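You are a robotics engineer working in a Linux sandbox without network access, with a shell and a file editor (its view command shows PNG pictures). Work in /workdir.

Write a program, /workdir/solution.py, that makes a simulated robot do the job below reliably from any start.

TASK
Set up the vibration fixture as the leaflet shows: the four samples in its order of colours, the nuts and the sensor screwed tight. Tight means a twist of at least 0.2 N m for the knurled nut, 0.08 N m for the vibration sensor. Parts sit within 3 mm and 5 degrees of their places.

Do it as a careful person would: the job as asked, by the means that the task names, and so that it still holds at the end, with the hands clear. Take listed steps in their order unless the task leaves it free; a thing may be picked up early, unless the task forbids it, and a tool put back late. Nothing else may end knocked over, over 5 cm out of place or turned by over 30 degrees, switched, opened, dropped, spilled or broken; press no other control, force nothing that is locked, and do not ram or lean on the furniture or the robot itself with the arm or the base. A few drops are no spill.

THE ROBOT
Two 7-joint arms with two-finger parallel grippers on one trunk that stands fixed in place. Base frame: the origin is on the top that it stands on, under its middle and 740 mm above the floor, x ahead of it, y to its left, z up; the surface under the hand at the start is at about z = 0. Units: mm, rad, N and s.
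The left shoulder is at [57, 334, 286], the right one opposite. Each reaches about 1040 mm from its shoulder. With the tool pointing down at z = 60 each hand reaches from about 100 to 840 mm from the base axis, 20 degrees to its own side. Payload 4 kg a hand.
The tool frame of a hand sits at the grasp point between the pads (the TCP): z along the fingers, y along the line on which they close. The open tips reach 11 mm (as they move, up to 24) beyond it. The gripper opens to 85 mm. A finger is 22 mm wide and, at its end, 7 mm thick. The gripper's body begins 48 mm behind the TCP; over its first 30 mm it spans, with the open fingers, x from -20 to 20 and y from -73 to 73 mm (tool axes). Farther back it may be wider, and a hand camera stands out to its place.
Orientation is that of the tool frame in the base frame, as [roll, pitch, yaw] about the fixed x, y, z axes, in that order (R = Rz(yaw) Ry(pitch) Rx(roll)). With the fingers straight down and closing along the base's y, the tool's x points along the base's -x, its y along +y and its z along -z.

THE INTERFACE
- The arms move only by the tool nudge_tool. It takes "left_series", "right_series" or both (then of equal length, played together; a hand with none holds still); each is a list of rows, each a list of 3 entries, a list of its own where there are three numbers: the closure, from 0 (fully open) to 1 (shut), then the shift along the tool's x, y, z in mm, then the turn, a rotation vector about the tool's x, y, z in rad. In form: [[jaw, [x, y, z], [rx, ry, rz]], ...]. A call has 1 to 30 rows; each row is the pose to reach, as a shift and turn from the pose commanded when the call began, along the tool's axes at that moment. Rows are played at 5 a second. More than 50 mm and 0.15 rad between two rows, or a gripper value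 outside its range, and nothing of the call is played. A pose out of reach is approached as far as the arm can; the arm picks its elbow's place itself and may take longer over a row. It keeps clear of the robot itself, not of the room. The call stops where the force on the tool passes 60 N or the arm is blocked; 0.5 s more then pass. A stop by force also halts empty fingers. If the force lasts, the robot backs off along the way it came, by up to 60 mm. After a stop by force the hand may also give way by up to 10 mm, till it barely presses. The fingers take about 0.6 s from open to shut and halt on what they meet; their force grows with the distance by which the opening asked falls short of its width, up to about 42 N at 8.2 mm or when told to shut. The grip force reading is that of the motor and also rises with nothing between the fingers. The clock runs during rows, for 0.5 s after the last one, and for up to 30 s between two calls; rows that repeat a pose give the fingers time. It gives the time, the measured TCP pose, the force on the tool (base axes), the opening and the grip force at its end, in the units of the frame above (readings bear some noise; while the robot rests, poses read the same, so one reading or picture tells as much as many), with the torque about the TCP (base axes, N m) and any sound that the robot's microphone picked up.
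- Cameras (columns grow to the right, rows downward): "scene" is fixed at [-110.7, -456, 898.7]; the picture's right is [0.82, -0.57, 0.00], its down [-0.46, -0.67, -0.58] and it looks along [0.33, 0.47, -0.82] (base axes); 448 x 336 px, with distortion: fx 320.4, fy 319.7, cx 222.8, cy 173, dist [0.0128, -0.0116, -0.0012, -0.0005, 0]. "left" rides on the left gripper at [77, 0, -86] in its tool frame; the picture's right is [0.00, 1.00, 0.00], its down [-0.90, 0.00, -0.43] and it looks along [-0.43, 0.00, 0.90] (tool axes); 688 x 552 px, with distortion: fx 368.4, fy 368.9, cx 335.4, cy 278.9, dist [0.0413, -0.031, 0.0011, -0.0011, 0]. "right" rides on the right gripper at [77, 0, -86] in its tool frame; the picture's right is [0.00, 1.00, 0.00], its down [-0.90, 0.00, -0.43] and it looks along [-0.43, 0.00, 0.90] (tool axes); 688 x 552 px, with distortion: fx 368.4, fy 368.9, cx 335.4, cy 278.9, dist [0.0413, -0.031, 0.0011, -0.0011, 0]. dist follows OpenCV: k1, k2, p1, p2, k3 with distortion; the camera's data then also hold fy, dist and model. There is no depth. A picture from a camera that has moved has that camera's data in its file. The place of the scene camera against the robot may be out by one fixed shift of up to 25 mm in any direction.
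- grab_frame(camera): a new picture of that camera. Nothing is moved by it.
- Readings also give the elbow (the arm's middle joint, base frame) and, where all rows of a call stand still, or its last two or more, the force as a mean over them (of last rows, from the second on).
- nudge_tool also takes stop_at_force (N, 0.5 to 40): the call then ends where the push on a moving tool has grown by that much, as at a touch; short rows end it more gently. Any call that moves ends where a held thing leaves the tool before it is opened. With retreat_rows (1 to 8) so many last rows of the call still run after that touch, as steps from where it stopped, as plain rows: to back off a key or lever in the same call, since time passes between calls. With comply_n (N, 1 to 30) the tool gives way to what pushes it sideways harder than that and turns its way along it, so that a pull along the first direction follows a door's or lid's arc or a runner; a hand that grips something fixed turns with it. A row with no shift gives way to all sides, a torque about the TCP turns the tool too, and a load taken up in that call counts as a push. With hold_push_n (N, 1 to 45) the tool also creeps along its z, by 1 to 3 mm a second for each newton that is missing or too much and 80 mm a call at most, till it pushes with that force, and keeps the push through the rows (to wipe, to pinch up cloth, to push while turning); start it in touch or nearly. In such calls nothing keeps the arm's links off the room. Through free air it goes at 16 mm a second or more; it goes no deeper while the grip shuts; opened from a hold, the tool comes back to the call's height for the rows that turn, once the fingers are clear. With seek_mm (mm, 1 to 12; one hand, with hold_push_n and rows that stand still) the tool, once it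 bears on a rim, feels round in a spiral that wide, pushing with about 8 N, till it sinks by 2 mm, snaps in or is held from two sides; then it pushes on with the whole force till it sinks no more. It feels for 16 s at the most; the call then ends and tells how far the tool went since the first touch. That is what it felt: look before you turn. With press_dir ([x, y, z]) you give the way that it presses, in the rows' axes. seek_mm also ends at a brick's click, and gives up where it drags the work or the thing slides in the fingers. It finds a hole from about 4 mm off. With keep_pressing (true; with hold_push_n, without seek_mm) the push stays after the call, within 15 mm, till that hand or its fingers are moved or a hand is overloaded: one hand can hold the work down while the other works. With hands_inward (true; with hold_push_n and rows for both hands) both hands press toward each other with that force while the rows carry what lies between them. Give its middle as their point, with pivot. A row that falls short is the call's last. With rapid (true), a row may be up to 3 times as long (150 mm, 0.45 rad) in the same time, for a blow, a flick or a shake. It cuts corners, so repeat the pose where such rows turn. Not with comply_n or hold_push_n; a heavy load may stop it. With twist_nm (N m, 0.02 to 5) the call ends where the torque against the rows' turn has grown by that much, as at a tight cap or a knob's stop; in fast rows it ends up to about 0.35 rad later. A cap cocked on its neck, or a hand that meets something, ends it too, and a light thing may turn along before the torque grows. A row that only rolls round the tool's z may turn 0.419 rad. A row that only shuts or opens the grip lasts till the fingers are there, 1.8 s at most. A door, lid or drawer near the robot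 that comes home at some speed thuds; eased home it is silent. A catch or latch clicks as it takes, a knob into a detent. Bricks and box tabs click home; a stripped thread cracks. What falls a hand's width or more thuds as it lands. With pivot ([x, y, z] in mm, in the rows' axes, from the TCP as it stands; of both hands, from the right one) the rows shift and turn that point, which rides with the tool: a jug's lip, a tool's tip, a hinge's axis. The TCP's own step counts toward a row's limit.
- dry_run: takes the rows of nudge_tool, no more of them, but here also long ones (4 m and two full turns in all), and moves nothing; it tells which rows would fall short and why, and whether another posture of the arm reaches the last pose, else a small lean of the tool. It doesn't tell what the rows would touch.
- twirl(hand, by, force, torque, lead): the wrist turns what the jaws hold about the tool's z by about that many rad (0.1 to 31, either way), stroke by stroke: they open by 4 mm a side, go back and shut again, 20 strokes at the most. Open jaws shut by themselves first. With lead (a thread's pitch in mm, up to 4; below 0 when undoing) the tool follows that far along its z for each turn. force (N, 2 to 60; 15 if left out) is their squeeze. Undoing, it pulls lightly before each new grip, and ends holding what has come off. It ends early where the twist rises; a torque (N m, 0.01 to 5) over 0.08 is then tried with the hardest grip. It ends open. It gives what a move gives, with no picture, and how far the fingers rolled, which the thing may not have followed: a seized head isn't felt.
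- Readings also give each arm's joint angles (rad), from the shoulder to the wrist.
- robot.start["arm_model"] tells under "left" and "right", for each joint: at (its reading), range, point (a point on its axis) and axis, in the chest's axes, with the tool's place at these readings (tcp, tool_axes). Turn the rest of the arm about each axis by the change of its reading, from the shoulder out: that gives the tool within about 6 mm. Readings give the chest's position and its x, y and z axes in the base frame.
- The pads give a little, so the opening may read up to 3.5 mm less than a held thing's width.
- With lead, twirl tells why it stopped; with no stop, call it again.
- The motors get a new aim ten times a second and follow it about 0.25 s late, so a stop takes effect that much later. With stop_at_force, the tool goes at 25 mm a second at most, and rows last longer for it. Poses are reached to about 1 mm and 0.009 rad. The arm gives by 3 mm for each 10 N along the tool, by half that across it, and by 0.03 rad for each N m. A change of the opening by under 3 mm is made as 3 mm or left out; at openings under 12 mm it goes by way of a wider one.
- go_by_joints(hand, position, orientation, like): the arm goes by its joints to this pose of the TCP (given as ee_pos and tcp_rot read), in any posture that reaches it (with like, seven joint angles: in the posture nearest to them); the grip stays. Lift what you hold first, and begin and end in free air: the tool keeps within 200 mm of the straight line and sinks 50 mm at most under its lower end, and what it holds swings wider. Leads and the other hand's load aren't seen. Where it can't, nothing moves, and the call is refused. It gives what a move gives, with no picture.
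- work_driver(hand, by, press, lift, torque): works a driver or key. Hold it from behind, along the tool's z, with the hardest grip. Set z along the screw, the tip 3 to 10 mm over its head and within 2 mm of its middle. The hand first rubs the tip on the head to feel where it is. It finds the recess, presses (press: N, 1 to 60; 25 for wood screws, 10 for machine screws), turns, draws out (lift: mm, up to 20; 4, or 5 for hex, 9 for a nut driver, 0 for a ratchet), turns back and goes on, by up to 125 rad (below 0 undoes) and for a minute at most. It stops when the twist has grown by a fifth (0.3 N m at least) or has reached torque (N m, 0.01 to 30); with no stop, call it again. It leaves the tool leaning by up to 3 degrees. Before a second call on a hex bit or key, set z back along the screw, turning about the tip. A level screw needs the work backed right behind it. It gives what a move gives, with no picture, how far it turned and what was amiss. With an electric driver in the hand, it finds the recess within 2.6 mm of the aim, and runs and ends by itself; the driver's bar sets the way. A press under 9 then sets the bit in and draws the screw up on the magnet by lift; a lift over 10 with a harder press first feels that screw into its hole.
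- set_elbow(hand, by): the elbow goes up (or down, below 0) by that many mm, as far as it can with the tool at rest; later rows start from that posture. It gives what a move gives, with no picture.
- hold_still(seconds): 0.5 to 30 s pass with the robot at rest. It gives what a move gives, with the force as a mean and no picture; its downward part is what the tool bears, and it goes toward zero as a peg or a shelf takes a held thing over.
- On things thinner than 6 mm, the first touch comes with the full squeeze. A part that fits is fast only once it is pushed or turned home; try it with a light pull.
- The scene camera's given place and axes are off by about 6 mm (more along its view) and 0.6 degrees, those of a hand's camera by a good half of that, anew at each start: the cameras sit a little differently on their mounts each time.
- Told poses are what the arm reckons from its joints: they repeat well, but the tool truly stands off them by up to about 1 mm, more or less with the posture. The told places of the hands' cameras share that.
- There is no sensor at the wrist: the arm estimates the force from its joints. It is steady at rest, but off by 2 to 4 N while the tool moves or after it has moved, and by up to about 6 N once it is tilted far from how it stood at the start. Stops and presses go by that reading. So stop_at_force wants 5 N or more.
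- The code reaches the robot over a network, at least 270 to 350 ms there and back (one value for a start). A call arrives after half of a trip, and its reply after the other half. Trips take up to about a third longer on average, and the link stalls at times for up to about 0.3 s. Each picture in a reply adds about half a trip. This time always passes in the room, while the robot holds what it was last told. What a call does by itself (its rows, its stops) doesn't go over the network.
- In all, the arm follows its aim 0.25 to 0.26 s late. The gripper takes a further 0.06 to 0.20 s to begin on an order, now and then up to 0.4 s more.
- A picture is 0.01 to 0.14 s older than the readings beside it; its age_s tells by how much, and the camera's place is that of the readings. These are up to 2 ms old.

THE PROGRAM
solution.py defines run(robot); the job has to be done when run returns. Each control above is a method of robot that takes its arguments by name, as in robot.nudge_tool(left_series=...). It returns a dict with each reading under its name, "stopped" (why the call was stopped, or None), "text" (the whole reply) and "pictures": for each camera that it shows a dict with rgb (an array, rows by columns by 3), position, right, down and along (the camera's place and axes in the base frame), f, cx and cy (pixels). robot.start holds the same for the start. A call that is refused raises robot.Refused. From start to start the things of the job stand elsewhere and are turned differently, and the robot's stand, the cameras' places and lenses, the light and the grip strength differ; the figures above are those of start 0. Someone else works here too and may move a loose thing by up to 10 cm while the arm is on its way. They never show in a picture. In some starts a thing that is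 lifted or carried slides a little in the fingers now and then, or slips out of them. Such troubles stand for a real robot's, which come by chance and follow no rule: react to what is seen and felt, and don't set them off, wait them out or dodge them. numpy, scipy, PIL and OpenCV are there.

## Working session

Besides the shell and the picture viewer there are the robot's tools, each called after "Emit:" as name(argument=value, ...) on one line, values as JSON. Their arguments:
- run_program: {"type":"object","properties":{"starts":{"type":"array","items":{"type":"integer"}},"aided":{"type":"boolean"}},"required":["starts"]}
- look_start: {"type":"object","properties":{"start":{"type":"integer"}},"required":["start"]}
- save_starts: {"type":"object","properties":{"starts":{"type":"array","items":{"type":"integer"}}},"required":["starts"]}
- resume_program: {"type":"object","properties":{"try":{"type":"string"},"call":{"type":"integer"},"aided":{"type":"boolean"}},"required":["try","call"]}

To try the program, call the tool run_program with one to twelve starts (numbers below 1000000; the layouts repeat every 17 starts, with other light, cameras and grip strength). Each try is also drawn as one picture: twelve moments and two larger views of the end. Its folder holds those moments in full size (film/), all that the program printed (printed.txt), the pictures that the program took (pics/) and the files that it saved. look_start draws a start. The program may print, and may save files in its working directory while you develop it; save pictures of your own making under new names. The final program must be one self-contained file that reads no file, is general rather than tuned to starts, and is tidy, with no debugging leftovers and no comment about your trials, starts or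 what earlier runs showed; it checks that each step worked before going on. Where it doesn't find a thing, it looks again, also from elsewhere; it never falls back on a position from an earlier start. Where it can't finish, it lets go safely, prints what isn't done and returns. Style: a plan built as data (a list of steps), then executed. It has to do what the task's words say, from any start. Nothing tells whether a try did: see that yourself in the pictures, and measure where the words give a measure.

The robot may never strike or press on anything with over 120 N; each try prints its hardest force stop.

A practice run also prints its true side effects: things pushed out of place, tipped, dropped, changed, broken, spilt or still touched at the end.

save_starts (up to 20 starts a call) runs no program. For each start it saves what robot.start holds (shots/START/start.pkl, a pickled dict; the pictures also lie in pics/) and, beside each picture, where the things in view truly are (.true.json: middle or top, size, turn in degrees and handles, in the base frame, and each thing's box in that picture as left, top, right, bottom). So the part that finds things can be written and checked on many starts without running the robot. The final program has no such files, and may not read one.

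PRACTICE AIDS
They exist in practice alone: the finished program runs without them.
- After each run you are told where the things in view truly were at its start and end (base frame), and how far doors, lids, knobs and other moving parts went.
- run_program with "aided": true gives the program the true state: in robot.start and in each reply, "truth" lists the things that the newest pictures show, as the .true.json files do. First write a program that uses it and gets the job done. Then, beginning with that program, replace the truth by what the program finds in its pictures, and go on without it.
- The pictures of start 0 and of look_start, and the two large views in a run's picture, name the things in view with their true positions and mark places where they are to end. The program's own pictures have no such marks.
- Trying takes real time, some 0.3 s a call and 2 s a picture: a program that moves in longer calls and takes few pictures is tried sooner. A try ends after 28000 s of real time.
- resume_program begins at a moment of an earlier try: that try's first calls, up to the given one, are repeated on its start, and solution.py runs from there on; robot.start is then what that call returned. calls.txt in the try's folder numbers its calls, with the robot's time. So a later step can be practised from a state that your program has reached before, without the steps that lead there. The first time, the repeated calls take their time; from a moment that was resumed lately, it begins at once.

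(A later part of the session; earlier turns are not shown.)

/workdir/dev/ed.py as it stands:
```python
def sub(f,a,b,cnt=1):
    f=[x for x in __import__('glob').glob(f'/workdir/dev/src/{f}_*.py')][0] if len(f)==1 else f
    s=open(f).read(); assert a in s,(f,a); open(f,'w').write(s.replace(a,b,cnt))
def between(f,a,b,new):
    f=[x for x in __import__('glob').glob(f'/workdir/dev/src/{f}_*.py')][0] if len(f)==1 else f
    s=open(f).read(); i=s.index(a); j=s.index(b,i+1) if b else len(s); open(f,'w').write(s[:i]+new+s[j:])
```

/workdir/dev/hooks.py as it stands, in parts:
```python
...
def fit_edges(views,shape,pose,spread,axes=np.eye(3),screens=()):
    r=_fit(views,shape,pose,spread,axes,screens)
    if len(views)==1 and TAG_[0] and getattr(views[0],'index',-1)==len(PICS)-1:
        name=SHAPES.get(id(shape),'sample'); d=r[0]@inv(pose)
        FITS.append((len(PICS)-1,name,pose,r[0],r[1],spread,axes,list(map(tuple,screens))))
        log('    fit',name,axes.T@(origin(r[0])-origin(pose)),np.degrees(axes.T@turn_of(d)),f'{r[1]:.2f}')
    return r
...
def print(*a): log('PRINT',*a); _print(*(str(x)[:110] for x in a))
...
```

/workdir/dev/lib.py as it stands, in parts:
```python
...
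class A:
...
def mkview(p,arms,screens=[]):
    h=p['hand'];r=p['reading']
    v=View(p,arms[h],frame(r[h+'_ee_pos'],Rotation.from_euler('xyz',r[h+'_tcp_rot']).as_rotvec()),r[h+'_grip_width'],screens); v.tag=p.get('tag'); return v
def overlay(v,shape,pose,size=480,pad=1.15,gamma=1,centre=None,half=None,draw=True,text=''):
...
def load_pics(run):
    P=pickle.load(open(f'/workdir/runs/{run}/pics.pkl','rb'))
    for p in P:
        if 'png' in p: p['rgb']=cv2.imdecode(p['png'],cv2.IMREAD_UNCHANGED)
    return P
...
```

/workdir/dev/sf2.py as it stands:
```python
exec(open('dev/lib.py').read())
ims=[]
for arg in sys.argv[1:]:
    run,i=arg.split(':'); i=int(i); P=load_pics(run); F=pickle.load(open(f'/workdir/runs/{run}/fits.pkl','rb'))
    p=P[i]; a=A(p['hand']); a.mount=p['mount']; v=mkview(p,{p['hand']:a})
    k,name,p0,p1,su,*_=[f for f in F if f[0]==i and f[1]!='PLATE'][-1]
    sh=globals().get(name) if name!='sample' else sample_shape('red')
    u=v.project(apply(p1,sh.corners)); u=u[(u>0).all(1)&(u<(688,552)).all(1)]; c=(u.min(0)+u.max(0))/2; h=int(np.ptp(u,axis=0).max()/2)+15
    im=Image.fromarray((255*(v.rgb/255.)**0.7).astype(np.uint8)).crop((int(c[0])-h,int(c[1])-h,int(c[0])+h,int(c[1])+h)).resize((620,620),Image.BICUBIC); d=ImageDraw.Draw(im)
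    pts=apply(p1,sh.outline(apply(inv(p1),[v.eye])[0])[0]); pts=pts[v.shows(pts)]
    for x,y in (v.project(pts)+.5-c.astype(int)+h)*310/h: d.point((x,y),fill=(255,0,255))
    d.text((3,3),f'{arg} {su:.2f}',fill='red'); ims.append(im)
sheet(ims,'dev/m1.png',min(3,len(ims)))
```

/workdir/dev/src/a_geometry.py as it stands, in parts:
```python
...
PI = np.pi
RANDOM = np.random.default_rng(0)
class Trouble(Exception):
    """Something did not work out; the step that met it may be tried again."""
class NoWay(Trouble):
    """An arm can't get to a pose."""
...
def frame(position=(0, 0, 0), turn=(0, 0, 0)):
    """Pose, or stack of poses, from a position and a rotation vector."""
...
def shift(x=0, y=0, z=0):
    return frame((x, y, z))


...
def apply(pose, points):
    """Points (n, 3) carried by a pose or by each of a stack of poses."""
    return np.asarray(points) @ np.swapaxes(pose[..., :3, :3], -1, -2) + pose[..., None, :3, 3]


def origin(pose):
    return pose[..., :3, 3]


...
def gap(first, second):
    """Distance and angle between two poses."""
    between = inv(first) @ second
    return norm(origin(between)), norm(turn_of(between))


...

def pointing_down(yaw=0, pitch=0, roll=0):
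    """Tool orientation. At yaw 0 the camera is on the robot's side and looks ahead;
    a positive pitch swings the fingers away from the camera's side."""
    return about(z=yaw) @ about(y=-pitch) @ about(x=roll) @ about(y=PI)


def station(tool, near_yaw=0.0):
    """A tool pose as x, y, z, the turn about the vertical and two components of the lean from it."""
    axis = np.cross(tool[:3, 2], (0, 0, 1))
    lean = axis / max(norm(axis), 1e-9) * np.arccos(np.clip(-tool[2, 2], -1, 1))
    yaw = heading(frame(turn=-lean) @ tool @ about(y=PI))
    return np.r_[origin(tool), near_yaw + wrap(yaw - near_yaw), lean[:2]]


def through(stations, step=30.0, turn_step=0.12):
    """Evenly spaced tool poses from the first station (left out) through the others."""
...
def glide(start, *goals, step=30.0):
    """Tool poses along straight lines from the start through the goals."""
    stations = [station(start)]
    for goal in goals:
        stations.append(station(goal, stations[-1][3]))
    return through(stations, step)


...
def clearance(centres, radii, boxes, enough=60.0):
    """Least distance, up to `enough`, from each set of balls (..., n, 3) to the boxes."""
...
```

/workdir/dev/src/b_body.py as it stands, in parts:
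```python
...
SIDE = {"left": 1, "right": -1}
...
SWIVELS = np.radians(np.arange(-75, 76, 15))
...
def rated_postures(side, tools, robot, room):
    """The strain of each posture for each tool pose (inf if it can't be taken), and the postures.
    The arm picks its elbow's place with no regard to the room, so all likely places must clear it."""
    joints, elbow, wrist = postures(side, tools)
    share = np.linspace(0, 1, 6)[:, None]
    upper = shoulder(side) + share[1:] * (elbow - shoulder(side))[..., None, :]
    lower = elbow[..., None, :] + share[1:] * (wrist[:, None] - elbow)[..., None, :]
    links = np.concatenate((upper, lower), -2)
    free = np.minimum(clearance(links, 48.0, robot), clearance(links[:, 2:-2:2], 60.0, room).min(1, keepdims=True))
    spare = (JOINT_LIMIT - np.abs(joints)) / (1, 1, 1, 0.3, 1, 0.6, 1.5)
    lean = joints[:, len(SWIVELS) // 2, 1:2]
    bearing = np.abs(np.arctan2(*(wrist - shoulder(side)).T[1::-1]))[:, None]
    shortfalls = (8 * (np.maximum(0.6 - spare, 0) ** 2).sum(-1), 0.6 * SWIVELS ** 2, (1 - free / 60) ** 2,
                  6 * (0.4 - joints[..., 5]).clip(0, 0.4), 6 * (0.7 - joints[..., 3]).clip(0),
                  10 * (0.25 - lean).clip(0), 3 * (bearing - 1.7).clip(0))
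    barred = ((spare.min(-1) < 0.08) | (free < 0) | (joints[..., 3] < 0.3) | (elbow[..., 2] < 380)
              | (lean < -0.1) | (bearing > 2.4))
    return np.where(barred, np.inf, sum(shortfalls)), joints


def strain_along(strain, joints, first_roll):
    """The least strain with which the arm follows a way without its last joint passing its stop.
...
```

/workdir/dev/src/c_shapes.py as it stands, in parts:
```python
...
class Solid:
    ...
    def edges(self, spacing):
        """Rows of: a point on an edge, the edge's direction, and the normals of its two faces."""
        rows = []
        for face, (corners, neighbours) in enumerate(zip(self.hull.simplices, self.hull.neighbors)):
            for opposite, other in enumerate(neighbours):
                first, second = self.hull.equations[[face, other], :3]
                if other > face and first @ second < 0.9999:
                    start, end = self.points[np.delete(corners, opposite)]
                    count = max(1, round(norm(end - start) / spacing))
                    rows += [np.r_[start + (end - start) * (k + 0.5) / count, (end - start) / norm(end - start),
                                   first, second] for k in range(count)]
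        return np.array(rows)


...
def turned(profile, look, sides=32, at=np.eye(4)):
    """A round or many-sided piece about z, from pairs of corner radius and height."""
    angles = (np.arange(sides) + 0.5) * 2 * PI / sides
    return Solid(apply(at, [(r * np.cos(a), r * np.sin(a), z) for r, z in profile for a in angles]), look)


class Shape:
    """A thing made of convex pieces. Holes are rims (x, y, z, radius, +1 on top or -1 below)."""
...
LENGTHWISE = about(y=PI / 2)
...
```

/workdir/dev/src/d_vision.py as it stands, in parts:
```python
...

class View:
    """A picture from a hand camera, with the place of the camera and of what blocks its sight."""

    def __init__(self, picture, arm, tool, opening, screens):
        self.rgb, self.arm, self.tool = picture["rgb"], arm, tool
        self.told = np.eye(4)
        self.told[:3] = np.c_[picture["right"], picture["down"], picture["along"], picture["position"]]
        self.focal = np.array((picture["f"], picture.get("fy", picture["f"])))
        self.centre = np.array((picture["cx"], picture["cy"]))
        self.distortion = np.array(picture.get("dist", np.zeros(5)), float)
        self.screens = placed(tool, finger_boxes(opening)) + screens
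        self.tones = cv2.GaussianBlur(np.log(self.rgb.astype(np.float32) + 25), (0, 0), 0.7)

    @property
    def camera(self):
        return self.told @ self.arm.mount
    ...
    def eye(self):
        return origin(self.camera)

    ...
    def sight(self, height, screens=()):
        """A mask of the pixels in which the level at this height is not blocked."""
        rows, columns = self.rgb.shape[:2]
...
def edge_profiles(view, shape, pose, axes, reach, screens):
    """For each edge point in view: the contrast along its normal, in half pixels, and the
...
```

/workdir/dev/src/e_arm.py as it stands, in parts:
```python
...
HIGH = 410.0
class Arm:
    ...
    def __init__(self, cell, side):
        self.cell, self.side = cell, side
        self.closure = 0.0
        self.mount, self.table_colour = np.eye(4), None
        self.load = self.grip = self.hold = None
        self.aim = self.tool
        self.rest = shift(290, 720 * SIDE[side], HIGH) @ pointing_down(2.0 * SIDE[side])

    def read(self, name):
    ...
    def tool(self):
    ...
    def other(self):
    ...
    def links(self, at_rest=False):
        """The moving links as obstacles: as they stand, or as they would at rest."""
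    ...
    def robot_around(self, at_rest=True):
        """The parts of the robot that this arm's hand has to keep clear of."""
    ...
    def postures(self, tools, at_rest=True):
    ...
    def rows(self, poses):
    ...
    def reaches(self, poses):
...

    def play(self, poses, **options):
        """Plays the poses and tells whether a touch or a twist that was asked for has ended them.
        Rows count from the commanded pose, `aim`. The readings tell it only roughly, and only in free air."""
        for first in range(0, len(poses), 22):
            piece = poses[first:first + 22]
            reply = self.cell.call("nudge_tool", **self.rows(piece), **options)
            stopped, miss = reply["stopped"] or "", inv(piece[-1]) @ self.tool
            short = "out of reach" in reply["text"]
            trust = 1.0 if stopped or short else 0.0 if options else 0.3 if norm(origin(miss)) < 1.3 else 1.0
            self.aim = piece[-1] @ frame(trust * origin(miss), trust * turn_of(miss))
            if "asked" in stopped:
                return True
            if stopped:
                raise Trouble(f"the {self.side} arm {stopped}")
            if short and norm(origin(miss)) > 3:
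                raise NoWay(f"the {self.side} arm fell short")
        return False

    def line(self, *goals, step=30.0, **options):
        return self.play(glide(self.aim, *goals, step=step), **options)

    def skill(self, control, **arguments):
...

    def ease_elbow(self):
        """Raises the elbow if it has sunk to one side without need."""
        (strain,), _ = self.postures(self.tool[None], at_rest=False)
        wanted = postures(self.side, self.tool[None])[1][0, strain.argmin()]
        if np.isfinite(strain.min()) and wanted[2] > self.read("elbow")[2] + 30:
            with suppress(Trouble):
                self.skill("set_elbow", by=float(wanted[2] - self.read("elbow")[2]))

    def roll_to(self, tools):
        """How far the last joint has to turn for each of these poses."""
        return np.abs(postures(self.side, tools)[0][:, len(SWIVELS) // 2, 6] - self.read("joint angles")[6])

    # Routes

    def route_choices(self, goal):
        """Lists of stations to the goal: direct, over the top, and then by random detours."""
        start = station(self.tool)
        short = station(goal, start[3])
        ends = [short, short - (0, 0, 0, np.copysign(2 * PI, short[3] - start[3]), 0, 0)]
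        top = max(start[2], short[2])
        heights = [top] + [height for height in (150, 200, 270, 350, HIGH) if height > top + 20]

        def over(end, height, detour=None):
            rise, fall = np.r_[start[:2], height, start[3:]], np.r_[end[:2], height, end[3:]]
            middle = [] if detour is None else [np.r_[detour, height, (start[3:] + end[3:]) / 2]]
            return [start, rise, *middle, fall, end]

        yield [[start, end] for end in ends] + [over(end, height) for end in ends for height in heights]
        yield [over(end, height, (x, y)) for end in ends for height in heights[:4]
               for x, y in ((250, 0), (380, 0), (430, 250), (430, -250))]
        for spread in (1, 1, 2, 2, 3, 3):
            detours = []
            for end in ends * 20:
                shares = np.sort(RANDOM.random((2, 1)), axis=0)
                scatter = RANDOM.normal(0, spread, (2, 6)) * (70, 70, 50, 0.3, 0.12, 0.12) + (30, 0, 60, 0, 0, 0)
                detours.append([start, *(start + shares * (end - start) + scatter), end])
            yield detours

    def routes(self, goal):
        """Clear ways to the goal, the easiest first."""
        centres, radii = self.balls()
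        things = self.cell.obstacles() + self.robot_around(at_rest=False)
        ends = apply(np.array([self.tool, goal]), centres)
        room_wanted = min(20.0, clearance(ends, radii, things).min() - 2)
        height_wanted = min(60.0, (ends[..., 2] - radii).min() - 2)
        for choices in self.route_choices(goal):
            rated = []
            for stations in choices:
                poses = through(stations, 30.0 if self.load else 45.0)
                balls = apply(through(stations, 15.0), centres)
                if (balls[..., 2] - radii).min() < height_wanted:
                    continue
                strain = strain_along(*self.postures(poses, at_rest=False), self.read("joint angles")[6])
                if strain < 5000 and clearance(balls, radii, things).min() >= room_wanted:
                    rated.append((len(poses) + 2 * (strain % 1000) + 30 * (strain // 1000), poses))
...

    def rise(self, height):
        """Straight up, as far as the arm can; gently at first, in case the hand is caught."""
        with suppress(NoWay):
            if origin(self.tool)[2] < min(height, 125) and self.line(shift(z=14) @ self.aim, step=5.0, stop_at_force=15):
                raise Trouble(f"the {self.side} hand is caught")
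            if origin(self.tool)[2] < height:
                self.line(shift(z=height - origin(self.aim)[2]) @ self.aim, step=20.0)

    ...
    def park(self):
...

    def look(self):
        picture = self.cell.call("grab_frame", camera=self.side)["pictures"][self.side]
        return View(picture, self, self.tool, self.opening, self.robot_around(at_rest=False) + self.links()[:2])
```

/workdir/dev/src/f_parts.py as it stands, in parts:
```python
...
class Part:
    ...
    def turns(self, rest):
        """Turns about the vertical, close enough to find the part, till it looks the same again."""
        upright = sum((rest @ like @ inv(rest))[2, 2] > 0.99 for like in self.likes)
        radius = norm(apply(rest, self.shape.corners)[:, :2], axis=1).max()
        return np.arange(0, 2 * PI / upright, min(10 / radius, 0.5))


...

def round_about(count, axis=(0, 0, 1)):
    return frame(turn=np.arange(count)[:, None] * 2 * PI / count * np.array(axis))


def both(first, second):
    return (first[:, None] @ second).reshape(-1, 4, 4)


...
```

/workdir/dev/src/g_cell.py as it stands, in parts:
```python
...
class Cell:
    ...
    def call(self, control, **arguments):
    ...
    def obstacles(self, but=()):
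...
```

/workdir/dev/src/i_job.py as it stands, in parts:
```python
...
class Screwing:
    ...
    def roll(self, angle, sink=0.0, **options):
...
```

```bash
cd /workdir; cat > dev/t.py <<'E'
exec(open('dev/ed.py').read())
sub('b','(1, 1, 1, 0.3, 1, 0.6, 1.5)','(1, 1, 1, 0.3, 1, 0.6, 2.0)')
sub('d','''class View:
    """A picture from a hand camera, with the place of the camera and of what blocks its sight."""

    def __init__(self, picture, arm, tool, opening, screens):
        self.rgb, self.arm, self.tool = picture["rgb"], arm, tool
        self.told = np.eye(4)
        self.told[:3] = np.c_[picture["right"], picture["down"], picture["along"], picture["position"]]
''','''def told_camera(picture):
    return np.r_[np.c_[picture["right"], picture["down"], picture["along"], picture["position"]], [(0, 0, 0, 1)]]


class View:
    """A picture from a hand camera, with the place of the camera and of what blocks its sight."""

    def __init__(self, picture, arm, tool, opening, screens):
        self.rgb, self.arm, self.tool, self.told = picture["rgb"], arm, tool, told_camera(picture)
''')
sub('e','''        self.mount, self.table_colour = np.eye(4), None
''','''        self.mount, self.table_colour, self.tool_from_camera = np.eye(4), None, []
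''')
between('e','    def play(','    def line(','''    def play(self, poses, **options):
        """Plays the poses and tells whether a touch or a twist that was asked for has ended them.
        Rows count from the commanded pose, `aim`."""
        for first in range(0, len(poses), 22):
            piece = poses[first:first + 22]
            reply = self.cell.call("nudge_tool", **self.rows(piece), **options)
            stopped, miss = reply["stopped"] or "", gap(piece[-1], self.tool)[0]
            self.aim = self.tool if stopped or miss > 3 else piece[-1]
            if "asked" in stopped:
                return True
            if stopped:
                raise Trouble(f"the {self.side} arm {stopped}")
            if miss > 3 and "out of reach" in reply["text"]:
                raise NoWay(f"the {self.side} arm fell short")
        return False

''')
between('e','    def ease_elbow(','    # Routes','''    # Postures

    @property
    def flipped(self):
        """Whether the shoulder has turned over, which leaves the upper arm little room to roll."""
        return abs(self.read("joint angles")[2]) > 1.9

    def ease_elbow(self):
        """Raises the elbow if it has sunk to one side without need."""
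        (strain,), _ = self.postures(self.tool[None], at_rest=False)
        joints, elbow = (values[0, strain.argmin()] for values in postures(self.side, self.tool[None])[:2])
        sunk, rolled = elbow[2] - self.read("elbow")[2], abs(joints[2] - self.read("joint angles")[2])
        if np.isfinite(strain.min()) and not self.flipped and (sunk > 30 or sunk > 0 and rolled > 0.7):
            with suppress(Trouble):
                self.skill("set_elbow", by=float(sunk + 5))

    def rolls(self, tools):
        """The last joint's angle for each of these poses, with the elbow on top."""
        return postures(self.side, tools)[0][:, len(SWIVELS) // 2, 6]

    def roll_to(self, tools):
        return np.abs(self.rolls(tools) - self.rolls(self.tool[None]))

''')
between('e','    def route_choices(','    def rise(','''    def route_choices(self, goal):
        """Lists of stations to the goal: direct, over the top or by the usual detours, and then by random ones."""
        start = station(self.tool)
        short = station(goal, start[3])
        ends = [short, short - (0, 0, 0, np.copysign(2 * PI, short[3] - start[3]), 0, 0)]
        top = max(start[2], short[2])
        heights = [top] + [height for height in (150, 200, 270, 350, HIGH) if height > top + 20]
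        detours = ((250, 0), (380, 0), (430, 250), (430, -250), (540, 330 * SIDE[self.side]))

        def over(end, height, detour=None):
            rise, fall = np.r_[start[:2], height, start[3:]], np.r_[end[:2], height, end[3:]]
            middle = [] if detour is None else [np.r_[detour, height, (start[3:] + end[3:]) / 2]]
            return [start, rise, *middle, fall, end]

        yield ([[start, end] for end in ends] + [over(end, height) for end in ends for height in heights]
               + [over(end, height, detour) for end in ends for height in heights[:4] for detour in detours])
        for spread in (1, 1, 2, 2, 3, 3):
            choices = []
            for end in ends * 20:
                shares = np.sort(RANDOM.random((2, 1)), axis=0)
                scatter = RANDOM.normal(0, spread, (2, 6)) * (70, 70, 50, 0.3, 0.12, 0.12) + (30, 0, 60, 0, 0, 0)
                choices.append([start, *(start + shares * (end - start) + scatter), end])
            yield choices

    def routes(self, goal):
        """Clear ways to the goal, the easiest first."""
        centres, radii = self.balls()
        things = self.cell.obstacles() + self.robot_around(at_rest=False)
        ends = apply(np.array([self.tool, goal]), centres)
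        room_wanted = min(20.0, clearance(ends, radii, things).min() - 2)
        height_wanted = min(60.0, (ends[..., 2] - radii).min() - 2)

        def rating(stations, poses):
            strain = strain_along(*self.postures(poses, at_rest=False), self.read("joint angles")[6])
            balls = apply(through(stations, 15.0), centres)
            clear = (strain < 5000 and (balls[..., 2] - radii).min() >= height_wanted
                     and clearance(balls, radii, things).min() >= room_wanted)
            return len(poses) + 2 * (strain % 1000) + 30 * (strain // 1000) if clear else np.inf

        for choices in self.route_choices(goal):
            ways = [through(stations, 30.0 if self.load else 45.0) for stations in choices]
            ratings, rated, given = np.array([len(poses) for poses in ways], float), set(), 0
            while given < 4 and np.isfinite(ratings.min()):
                index = ratings.argmin()
                if index in rated:
                    ratings[index], given = np.inf, given + 1
                    yield ways[index]
                else:
                    ratings[index] = rating(choices[index], ways[index])
                    rated.add(index)

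    def follow_route(self, goal, *onward):
        self.ease_elbow()
        for poses in itertools.islice(self.routes(goal), 8):
            if self.reaches(np.concatenate((poses, glide(goal, *onward))) if onward else poses):
                with suppress(NoWay):
                    self.play(poses)
                    self.ease_elbow()
                    return True
                break
        return False

    def start_afresh(self):
        """Goes high up before the shoulder, and there by the joints into the arm's usual posture."""
        for x, y in ((380, 290), (430, 150), (330, 420)):
            gates = shift(x, y * SIDE[self.side], HIGH) @ round_about(12) @ pointing_down()
            if any(self.follow_route(gate) for gate in gates[np.argsort(self.roll_to(gates) + abs(self.rolls(gates)))[:2]]):
                goal = shift(470, 230 * SIDE[self.side], HIGH + 20) @ pointing_down(1.7 * SIDE[self.side])
                with suppress(Trouble):
                    return self.skill("go_by_joints", position=origin(goal).tolist(),
                                      orientation=Rotation.from_matrix(goal[:3, :3]).as_euler("xyz").tolist(),
                                      like=postures(self.side, goal[None])[0][0, len(SWIVELS) // 2].tolist())

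    def travel(self, goal, *onward):
        """Brings the tool to the goal, in a posture from which it reaches the onward poses too."""
        if goal is not self.rest:
            self.other.park()
            self.cell.working = self
        if not self.flipped and self.follow_route(goal, *onward) and not self.flipped:
            return
        self.start_afresh()
        if not self.follow_route(goal, *onward):
            raise NoWay(f"the {self.side} hand finds no way to {origin(goal).round()}")

''')
between('e','    def look(',None,'''    def look(self):
        """Takes a picture. The camera's told place is steadier than the tool's, so the tool's is taken from it."""
        picture = self.cell.call("grab_frame", camera=self.side)["pictures"][self.side]
        self.tool_from_camera.append(inv(told_camera(picture)) @ self.tool)
        self.aim = told_camera(picture) @ mean_pose(np.array(self.tool_from_camera))
        return View(picture, self, self.aim, self.opening, self.robot_around(at_rest=False) + self.links()[:2])


''')
sub('a','''def pointing_down(''','''def mean_pose(poses):
    return frame(origin(poses).mean(0), Rotation.from_matrix(poses[:, :3, :3]).mean().as_rotvec())


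def round_about(count, axis=(0, 0, 1)):
    return frame(turn=np.arange(count)[:, None] * 2 * PI / count * np.array(axis))


def pointing_down(''')
between('f','def round_about(','def both(','')
sub('f','''        upright = sum((rest @ like @ inv(rest))[2, 2] > 0.99 for like in self.likes)
        radius = norm(apply(rest, self.shape.corners)[:, :2], axis=1).max()
''','''        upright = sum((rest @ like @ inv(rest))[2, 2] > 0.99 for like in self.likes)
        radius = norm(self.shape.corners @ rest[:2, :3].T, axis=1).max()
''')
E
python3 dev/t.py; python3 - <<'E'
import pickle
for run in ('013_start12','013_start0','013_start4'):
    F=pickle.load(open(f'/workdir/runs/{run}/fits.pkl','rb'))
    print(run,[(f[0],round(f[4],2)) for f in F if f[1]=='sample'])
E
```

```text
013_start12 [(35, np.float64(0.0)), (35, np.float64(0.04)), (38, np.float64(0.81)), (38, np.float64(0.82)), (39, np.float64(0.67)), (40, np.float64(0.56)), (40, np.float64(0.56)), (40, np.float64(0.57)), (40, np.float64(0.56)), (40, np.float64(0.44)), (40, np.float64(0.56)), (40, np.float64(0.4)), (40, np.float64(0.59)), (41, np.float64(0.7)), (41, np.float64(0.62)), (42, np.float64(0.68)), (42, np.float64(0.6)), (43, np.float64(0.87)), (44, np.float64(0.88)), (44, np.float64(0.88)), (45, np.float64(0.79)), (46, np.float64(0.65)), (46, np.float64(0.65)), (47, np.float64(0.65)), (47, np.float64(0.65)), (48, np.float64(0.68)), (48, np.float64(0.63)), (49, np.float64(0.75)), (50, np.float64(0.69)), (50, np.float64(0.69)), (51, np.float64(0.67)), (52, np.float64(0.45)), (52, np.float64(0.45)), (52, np.float64(0.46)), (52, np.float64(0.46)), (52, np.float64(0.43)), (52, np.float64(0.39)), (52, np.float64(0.42)), (52, np.float64(0.42)), (53, np.float64(0.43)), (53, np.float64(0.42)), (53, np.float64(0.43)),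 (53, np.float64(0.35)), (53, np.float64(0.36)), (53, np.float64(0.35)), (53, np.float64(0.36)), (53, np.float64(0.41))]
013_start0 [(34, np.float64(0.87)), (34, np.float64(0.86)), (35, np.float64(0.71)), (36, np.float64(0.96)), (37, np.float64(0.86)), (37, np.float64(0.88)), (38, np.float64(0.72)), (39, np.float64(0.71)), (39, np.float64(0.64)), (40, np.float64(0.55)), (40, np.float64(0.56)), (40, np.float64(0.54)), (40, np.float64(0.55)), (40, np.float64(0.38)), (40, np.float64(0.46)), (40, np.float64(0.33)), (40, np.float64(0.68)), (41, np.float64(0.7)), (41, np.float64(0.67)), (42, np.float64(0.86)), (43, np.float64(0.84)), (43, np.float64(0.85)), (44, np.float64(0.77)), (45, np.float64(0.99)), (46, np.float64(0.8)), (46, np.float64(0.81)), (47, np.float64(0.77)), (48, np.float64(0.72)), (48, np.float64(0.66)), (49, np.float64(0.56)), (49, np.float64(0.63)), (49, np.float64(0.51)), (49, np.float64(0.69)), (49, np.float64(0.41)), (49, np.float64(0.41)), (49, np.float64(0.49)), (49, np.float64(0.62)), (50, np.float64(0.83)), (50, np.float64(0.82)), (51, np.float64(0.63)), (52, np.float64(0.65)), (52, np.float64(0.61)), (53, np.float64(0.65)), (53, np.float64(0.65)), (54, np.float64(0.69)), (54, np.float64(0.67)), (55, np.float64(0.86)), (56, np.float64(0.74)), (56, np.float64(0.73)), (57, np.float64(0.77)), (58, np.float64(0.7)), (58, np.float64(0.53)), (59, np.float64(0.4)), (59, np.float64(0.4)), (59, np.float64(0.4)), (59, np.float64(0.46)), (59, np.float64(0.34)), (59, np.float64(0.33)), (59, np.float64(0.29)), (59, np.float64(0.69)), (60, np.float64(0.7)), (60, np.float64(0.72)), (61, np.float64(0.73)), (62, np.float64(0.87)), (62, np.float64(0.88)), (63, np.float64(0.8)), (64, np.float64(0.82)), (64, np.float64(0.82)), (65, np.float64(0.74)), (65, np.float64(0.78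)), (66, np.float64(0.78)), (66, np.float64(0.82)), (67, np.float64(0.82))]
013_start4 [(37, np.float64(0.91)), (37, np.float64(0.91)), (38, np.float64(0.67)), (39, np.float64(0.67)), (39, np.float64(0.7)), (40, np.float64(0.59)), (40, np.float64(0.59)), (40, np.float64(0.6)), (40, np.float64(0.5)), (40, np.float64(0.44)), (40, np.float64(0.44)), (40, np.float64(0.45)), (40, np.float64(0.67)), (41, np.float64(0.66)), (41, np.float64(0.67)), (42, np.float64(0.88)), (43, np.float64(0.87)), (43, np.float64(0.89)), (44, np.float64(0.74)), (45, np.float64(0.71)), (45, np.float64(0.63)), (46, np.float64(0.71)), (46, np.float64(0.68)), (47, np.float64(0.72)), (47, np.float64(0.63)), (48, np.float64(0.95)), (49, np.float64(0.77)), (49, np.float64(0.77)), (50, np.float64(0.75)), (51, np.float64(0.5)), (51, np.float64(0.51)), (51, np.float64(0.49)), (51, np.float64(0.59)), (51, np.float64(0.43)), (51, np.float64(0.46)), (51, np.float64(0.37)), (51, np.float64(0.43)), (52, np.float64(0.62)), (52, np.float64(0.61)), (52, np.float64(0.6)), (52, np.float64(0.67)), (52, np.float64(0.47)), (52, np.float64(0.41)), (52, np.float64(0.43)), (52, np.float64(0.48)), (53, np.float64(0.75)), (53, np.float64(0.74)), (54, np.float64(0.6)), (55, np.float64(0.5)), (55, np.float64(0.51)), (55, np.float64(0.5)), (55, np.float64(0.44)), (55, np.float64(0.44)), (55, np.float64(0.44)), (55, np.float64(0.41)), (55, np.float64(0.5)), (56, np.float64(0.74)), (56, np.float64(0.73)), (57, np.float64(0.76)), (57, np.float64(0.73)), (58, np.float64(0.86)), (59, np.float64(0.88)), (59, np.float64(0.87)), (60, np.float64(0.72)), (61, np.float64(0.71)), (61, np.float64(0.65)), (62, np.float64(0.55)), (62, np.float64(0.54)), (62, np.float64(0.54)), (62, np.float64(0.57)), (62, np.float64(0.44)), (62, np.float64(0.57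)), (62, np.float64(0.42)), (62, np.float64(0.71)), (63, np.float64(0.71)), (63, np.float64(0.67)), (64, np.float64(0.89))]
```

```bash
cd /workdir; sed -i 's/d.point((x,y),fill=(255,0,255))/d.ellipse((x-1,y-1,x+1,y+1),fill=(255,0,255))/' dev/sf2.py; python3 dev/sf2.py 013_start0:34 013_start0:36 013_start0:39 013_start0:42 013_start0:45 013_start12:52
```

```text
(no output)
```

View /workdir/dev/m1.png

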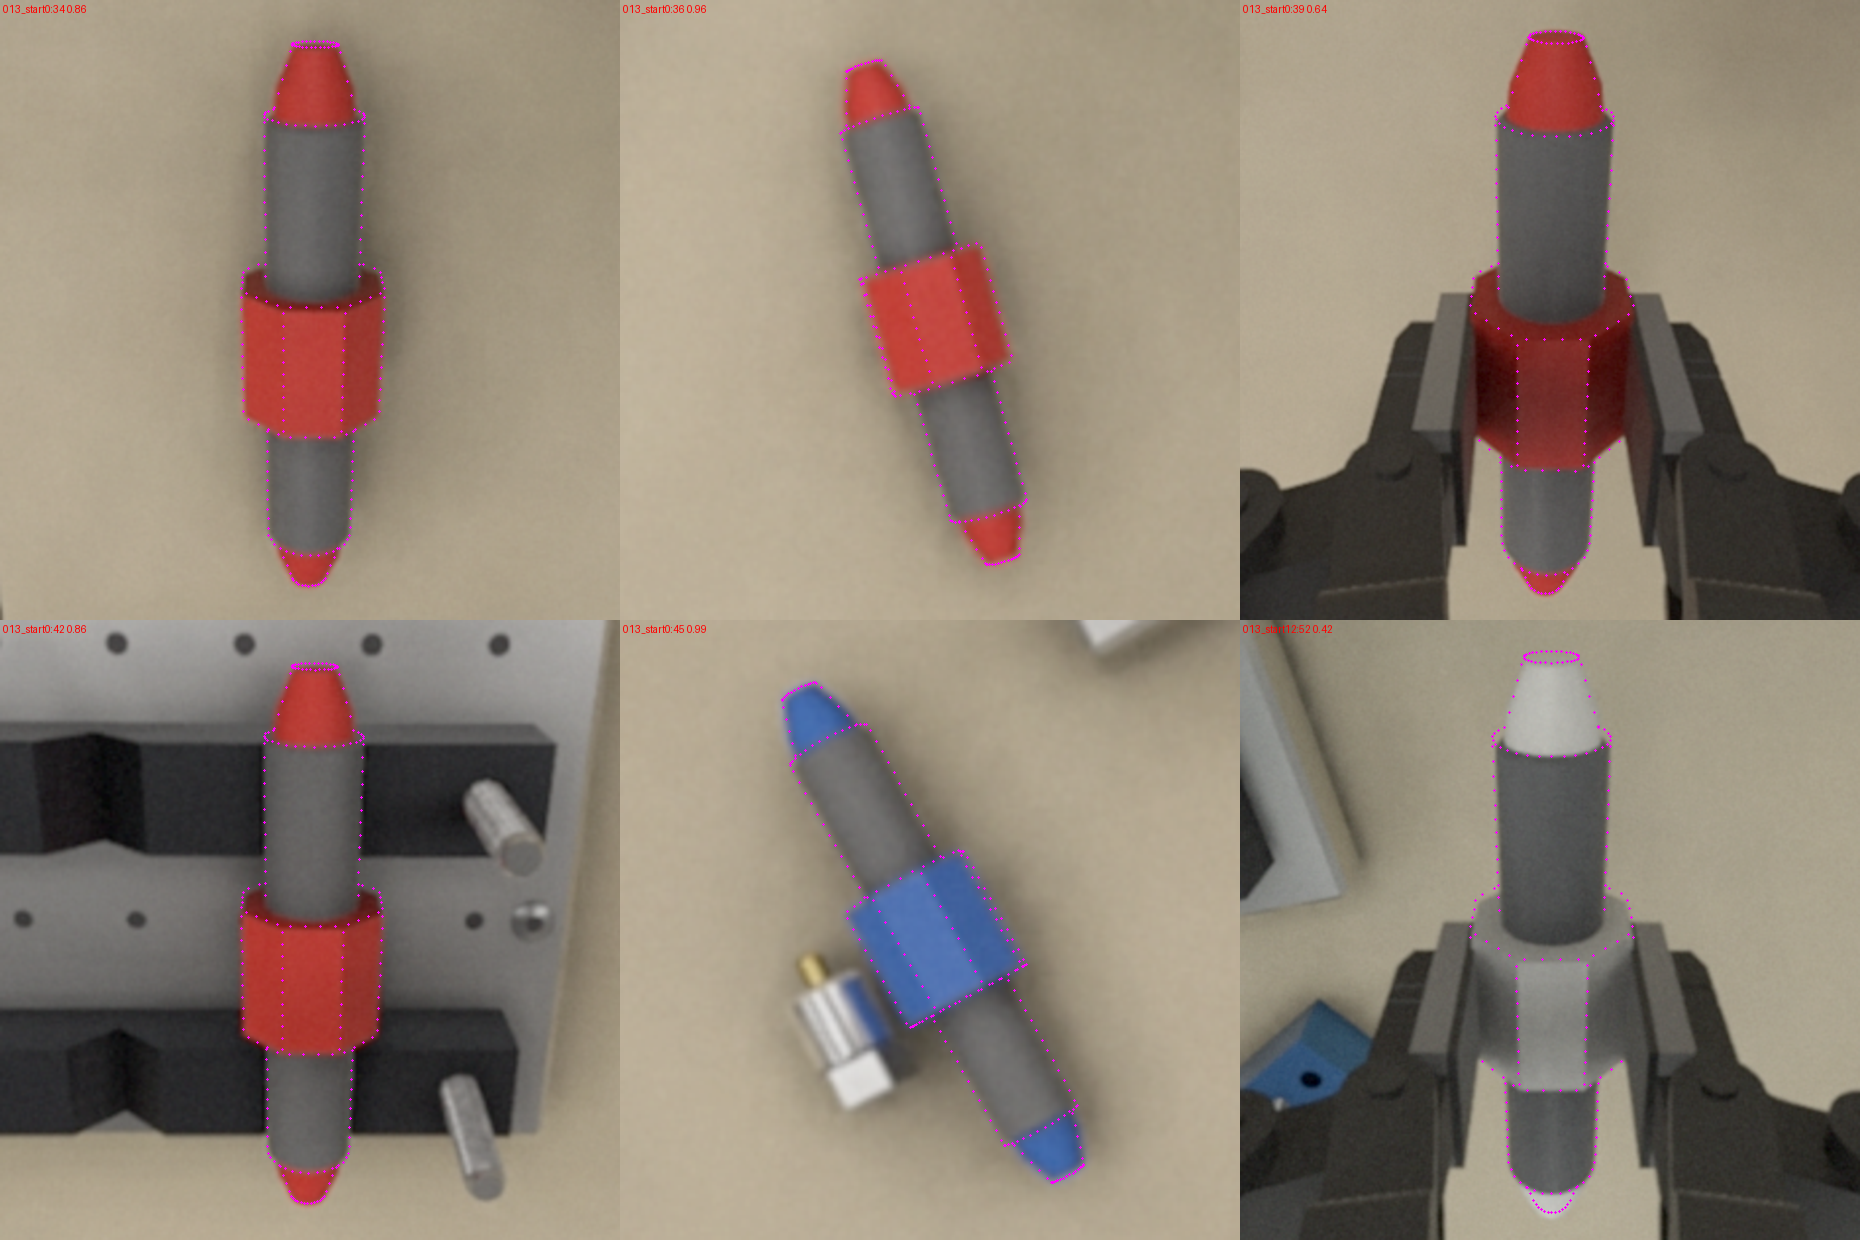

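```bash
cd /workdir; cat > dev/t.py <<'E'
exec(open('dev/ed.py').read())
sub('c','count = max(1, round(norm(end - start) / spacing))','count = int(norm(end - start) / spacing + RANDOM.random())')
E
python3 dev/t.py; cat > dev/t.py <<'E'
exec(open('dev/lib.py').read())
cases=[]
for run in ('013_start12','013_start0','013_start4'):
    P=load_pics(run); F=pickle.load(open(f'/workdir/runs/{run}/fits.pkl','rb'))
    last={}
    for f in F:
        if f[1]=='sample' and f[4]>.3: last[f[0]]=f
    for i,f in last.items():
        p=P[i]
        if p['reading'][p['hand']+'_grip_width']<30 and 'sample' in p['tag']:
            a=A(p['hand']); a.mount=p['mount']; cases.append((p['tag'],mkview(p,{p['hand']:a}),f[3]))
print(len(cases))
def sh(q):
    R,c,r,L,r1,r2,T=q
    return Shape([turned(((R, -c), (R, c)), 'red', 8, LENGTHWISE)]
                 + [turned(((r, c * end), (r, L * end)), "grey", at=LENGTHWISE) for end in (1, -1)]
                 + [turned(((r1, L * end), (r2, T * end)), 'red', at=LENGTHWISE) for end in (1, -1)])
def score(q):
    S=sh(q); out=[]
    for t,v,P in cases[::2]:
        P2,s=fit_edges([v],S,P,(.7,.7,.7,.005,.01,.005)); con,_=edge_profiles(v,S,P2,np.eye(3),3,())
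        st=con/(con+.06); out.append((s,(st[:,6]**2).mean()))
    return np.array(out)
q=np.array([14.6,13.5,9,45,7.5,4,57.]); best=score(q); print(best.mean(0),best.min(0))
for k,ds in ((2,(-.1,.1)),(3,(-.8,-.4)),(4,(.3,.6)),(5,(-.3,.3)),(6,(-1,-.5,.5)),(0,(-.15,.15)),(1,(-.5,.5))):
    for d in ds:
        q2=q.copy(); q2[k]+=d; s=score(q2); print(k,d,s.mean(0).round(3)*100,s.min(0))
E
python3 dev/t.py
```

```text
36
[0.64 0.41] [0.54 0.34]
2 -0.1 [63.2 41.9] [0.54 0.36]
2 0.1 [64.2 41.3] [0.55 0.34]
3 -0.8 [66.5 41.5] [0.58 0.36]
3 -0.4 [66.2 41.7] [0.5  0.35]
4 0.3 [66.7 42.8] [0.57 0.36]
4 0.6 [64.5 42.6] [0.51 0.36]
5 -0.3 [62.1 41.4] [0.53 0.35]
5 0.3 [64.8 42.3] [0.53 0.36]
6 -1 [59.4 39.5] [0.5  0.33]
6 -0.5 [65.8 41.6] [0.58 0.36]
6 0.5 [64.2 41.8] [0.52 0.34]
0 -0.15 [63.2 41.8] [0.56 0.36]
0 0.15 [62.9 41.3] [0.52 0.34]
1 -0.5 [70.8 43.1] [0.6  0.36]
1 0.5 [64.7 40.8] [0.54 0.35]
```

```bash
cd /workdir; python3 - <<'E'
s=open('dev/t.py').read()
s=s[:s.index('q=np.array')]+'''
for q in ([14.6,13,9,44.3,7.9,4.2,56.5],[14.6,13,9,44,8,4.3,56],[14.6,13,8.9,44.3,7.9,4.2,56.7],[14.6,12.7,9,44.3,7.9,4.2,56.5],[14.5,13,9,44,7.9,4.2,56.5],[14.6,13,9,44.6,7.9,4.2,57],[14.6,13,9,43.5,8.1,4.2,56]):
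    s=score(q); print(q,s.mean(0).round(3)*100,s.min(0))
'''
exec(s)
E
```

```text
36
[14.6, 13, 9, 44.3, 7.9, 4.2, 56.5] [74.7 44.5] [0.64 0.38]
[14.6, 13, 9, 44, 8, 4.3, 56] [70.5 43.2] [0.58 0.36]
[14.6, 13, 8.9, 44.3, 7.9, 4.2, 56.7] [73.5 44.6] [0.62 0.37]
[14.6, 12.7, 9, 44.3, 7.9, 4.2, 56.5] [67.7 43. ] [0.56 0.37]
[14.5, 13, 9, 44, 7.9, 4.2, 56.5] [72.6 43.8] [0.59 0.35]
[14.6, 13, 9, 44.6, 7.9, 4.2, 57] [72.4 43.7] [0.6  0.36]
[14.6, 13, 9, 43.5, 8.1, 4.2, 56] [69.8 43.3] [0.59 0.36]
```

```bash
cd /workdir; awk '/=== STEP 12/,/=== STEP 13/' runs/013_start0/log.txt | cut -c1-420 | grep -v "fit " ; awk '/=== STEP 18/,/=== STEP 19/' runs/013_start0/log.txt | cut -c1-420 | grep  "twirl\|HEIGHT"; tail -30 runs/013_start0/printed.txt | cut -c1-300
```

```text
[ 1163] === STEP 12 nut call 601
[ 1164] 602 set_e  {'hand': 'left', 'by': 68.8046946655104} t=1215 [268.8 -44.9 135.1] F [-0.5  0.1  1.5] M [ 0.09 -0.14 -0.09] w 85.0 
[ 1166] 604 nudge l5  t=1218 [332.4 145.3 124.8] F [-0.6  0.2  0.7] M [-0.14 -0.15  0.11] w 85.0 
[ 1167] 605 nudge l2  t=1220 [332.5 144.8 124.7] F [-0.7  0.4  0.7] M [-0.17 -0.18  0.11] w 37.4 
[ 1168] 606 PIC 142 left
[ 1168]   HEIGHT 0.66 -> 0.93 range -0.8 3.4
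[ 1170] 607 nudge l7 {'stop_at_force': 10.0} t=1223 [332.4 145.5  89.6] F [0.  1.3 2. ] M [-0.27 -0.2   0.07] w 37.4 
[ 1171] 608 nudge l2  t=1224 [332.4 145.5  89.7] F [-0.3  1.1  1.4] M [-0.27 -0.25  0.01] w 34.6 
[ 1172] 609 nudge l4  t=1226 [332.4 145.8  90. ] F [0.1 0.4 1.2] M [-0.06  0.04 -0.15] w 34.6 
[ 1173] 610 PIC 143 left
[ 1173]   HEIGHT 0.93 -> 0.73 range -0.8 3.4
[ 1186] 611 twirl  {'hand': 'left', 'by': 3.0, 'force': 20, 'torque': 0.35, 'lead': 1.35} t=1236 [331.7 146.1  89.6] F [-0.1  1.3  0.4] M [-0.16 -0.1   0.04] w 38.5 fingers rolled: 3.002 strokes: 2
[ 1187] 612 nudge l2  t=1237 [331.7 146.1  89.6] F [0.  1.1 0.4] M [-0.12 -0.08  0.04] w 35.3 
[ 1189] 613 nudge l9  t=1241 [331.9 145.9  89.6] F [-0.4  1.   1. ] M [-0.13 -0.16 -0.01] w 35.3 
[ 1190] 614 PIC 144 left
[ 1190]   HEIGHT 0.73 -> 0.19 range -0.8 3.4
[ 1191] 615 nudge l1  t=1242 [333.3 146.3  89.6] F [-1.   1.4  1. ] M [-0.26 -0.32 -0.01] w 35.3 
[ 1228] 616 twirl  {'hand': 'left', 'by': 3.0, 'force': 20, 'torque': 0.35, 'lead': 1.35} t=1260 [332.4 145.9  89.1] F [-0.9  0.7  0.9] M [-0.21 -0.25 -0.04] w 38.5 fingers rolled: 2.391 strokes: 3 stopped: the twist at the wrist rose to the torque asked for
[ 1229] 617 nudge l2  t=1262 [332.5 145.9  89.1] F [-0.8  0.5  0.9] M [-0.2  -0.24 -0.03] w 35.3 
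[ 1231] 618 nudge l7  t=1264 [332.4 145.7  88.8] F [-1.2  0.2  0.4] M [-0.08 -0.13  0.04] w 35.3 
[ 1232] 619 PIC 145 left
[ 1232]   HEIGHT 0.19 -> -0.39 range -0.8 3.4
[ 1256] 620 twirl  {'hand': 'left', 'by': 3.0, 'force': 20, 'torque': 0.35, 'lead': 1.35} t=1277 [331.9 145.5  88.7] F [-1.4  0.8  1.1] M [-0.12 -0.22 -0.06] w 38.5 fingers rolled: 0.017 strokes: 2 stopped: the twist at the wrist rose to the torque asked for
[ 1257] 621 nudge l2  t=1278 [331.9 145.5  88.7] F [-1.2  0.6  1. ] M [-0.1  -0.19 -0.06] w 34.6 
[ 1258] 622 nudge l2  t=1280 [332.  145.1  88.8] F [-1.  -0.7  1.3] M [ 0.14 -0.23  0.1 ] w 34.6 
[ 1259] 623 PIC 146 left
[ 1259]   HEIGHT -0.39 -> -0.43 range -0.8 3.4
[ 1260] 624 nudge l1  t=1282 [332.6 146.2  89. ] F [-1.2 -1.   0.8] M [ 0.12 -0.3   0.02] w 34.6 
[ 1260] > leave 
[ 1261] 625 nudge l3 {'stop_at_force': 15} t=1283 [332.8 146.5 103.1] F [-0.9 -0.3 -0.4] M [ 0.   -0.3  -0.04] w 34.6 
[ 1261] 626 nudge l2  t=1284 [332.4 146.9 135.4] F [-0.5  1.4 -0.3] M [-0.12 -0.24 -0.07] w 34.6 
[ 1263] 627 nudge l2  t=1286 [332.5 147.  135. ] F [-0.6  1.1 -0.1] M [-0.09 -0.25 -0.05] w 85.3 
[ 1263] 628 PIC 147 left
[ 1264] === STEP 13 nut call 628
[ 1816]   HEIGHT 0.33 -> 0.40 range -0.2 4.0
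[ 1820]   HEIGHT 0.40 -> 0.65 range -0.2 4.0
[ 1831] 824 twirl  {'hand': 'left', 'by': 3.0, 'force': 20, 'torque': 0.15, 'lead': 1.0} t=1754 [213.6  95.3  72.4] F [-0.8 -0.1  0.9] M [ 0.17 -0.18 -0.1 ] w 26.3 fingers rolled: 3.002 strokes: 2
[ 1835]   HEIGHT 0.65 -> 0.21 range -0.2 4.0
[ 1847] 829 twirl  {'hand': 'left', 'by': 3.0, 'force': 20, 'torque': 0.15, 'lead': 1.0} t=1770 [213.7  94.9  71.8] F [-0.7 -0.4  1. ] M [ 0.12 -0.23 -0.07] w 26.3 fingers rolled: 3.002 strokes: 2
[ 1851]   HEIGHT 0.21 -> -0.16 range -0.2 4.0
[ 1862] 834 twirl  {'hand': 'left', 'by': 3.0, 'force': 20, 'torque': 0.15, 'lead': 1.0} t=1785 [213.6  94.5  72. ] F [-1.4 -0.4  0.4] M [ 0.19 -0.35 -0.07] w 25.9 fingers rolled: 3.002 strokes: 2
[ 1866]   HEIGHT -0.16 -> -0.57 range -0.2 4.0
[ 1882] 839 twirl  {'hand': 'left', 'by': 3.0, 'force': 20, 'torque': 0.15, 'lead': 1.0} t=1807 [214.7  95.6  71.5] F [-1.3  0.2  0.7] M [ 0.07 -0.27 -0.05] w 26.3 fingers rolled: 1.606 strokes: 3 stopped: the twist at the wrist rose to the torque asked for
[ 1885]   HEIGHT -0.57 -> -0.57 range -0.2 4.0
[ 1896] 843 twirl  {'hand': 'left', 'by': 3.0, 'force': 20, 'torque': 0.15, 'lead': 1.0} t=1822 [214.9  96.5  71.4] F [-1.3  0.3  0.9] M [ 0.   -0.44 -0.05] w 26.3 fingers rolled: 0.035 strokes: 2 stopped: the twist at the wrist rose to the torque asked for
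[ 1898]   HEIGHT -0.57 -> -0.57 range -0.2 4.0
red sample: the right arm stopped in row 5 (right hand): the held thing left the tool; the commanded pose is n
blue sample: the right arm stopped in row 6 (right hand): the held thing left the tool; the commanded pose is 
sensor: the sensor is no longer where it was
sensor: the right arm fell short
sensor: the sensor is no longer where it was
```

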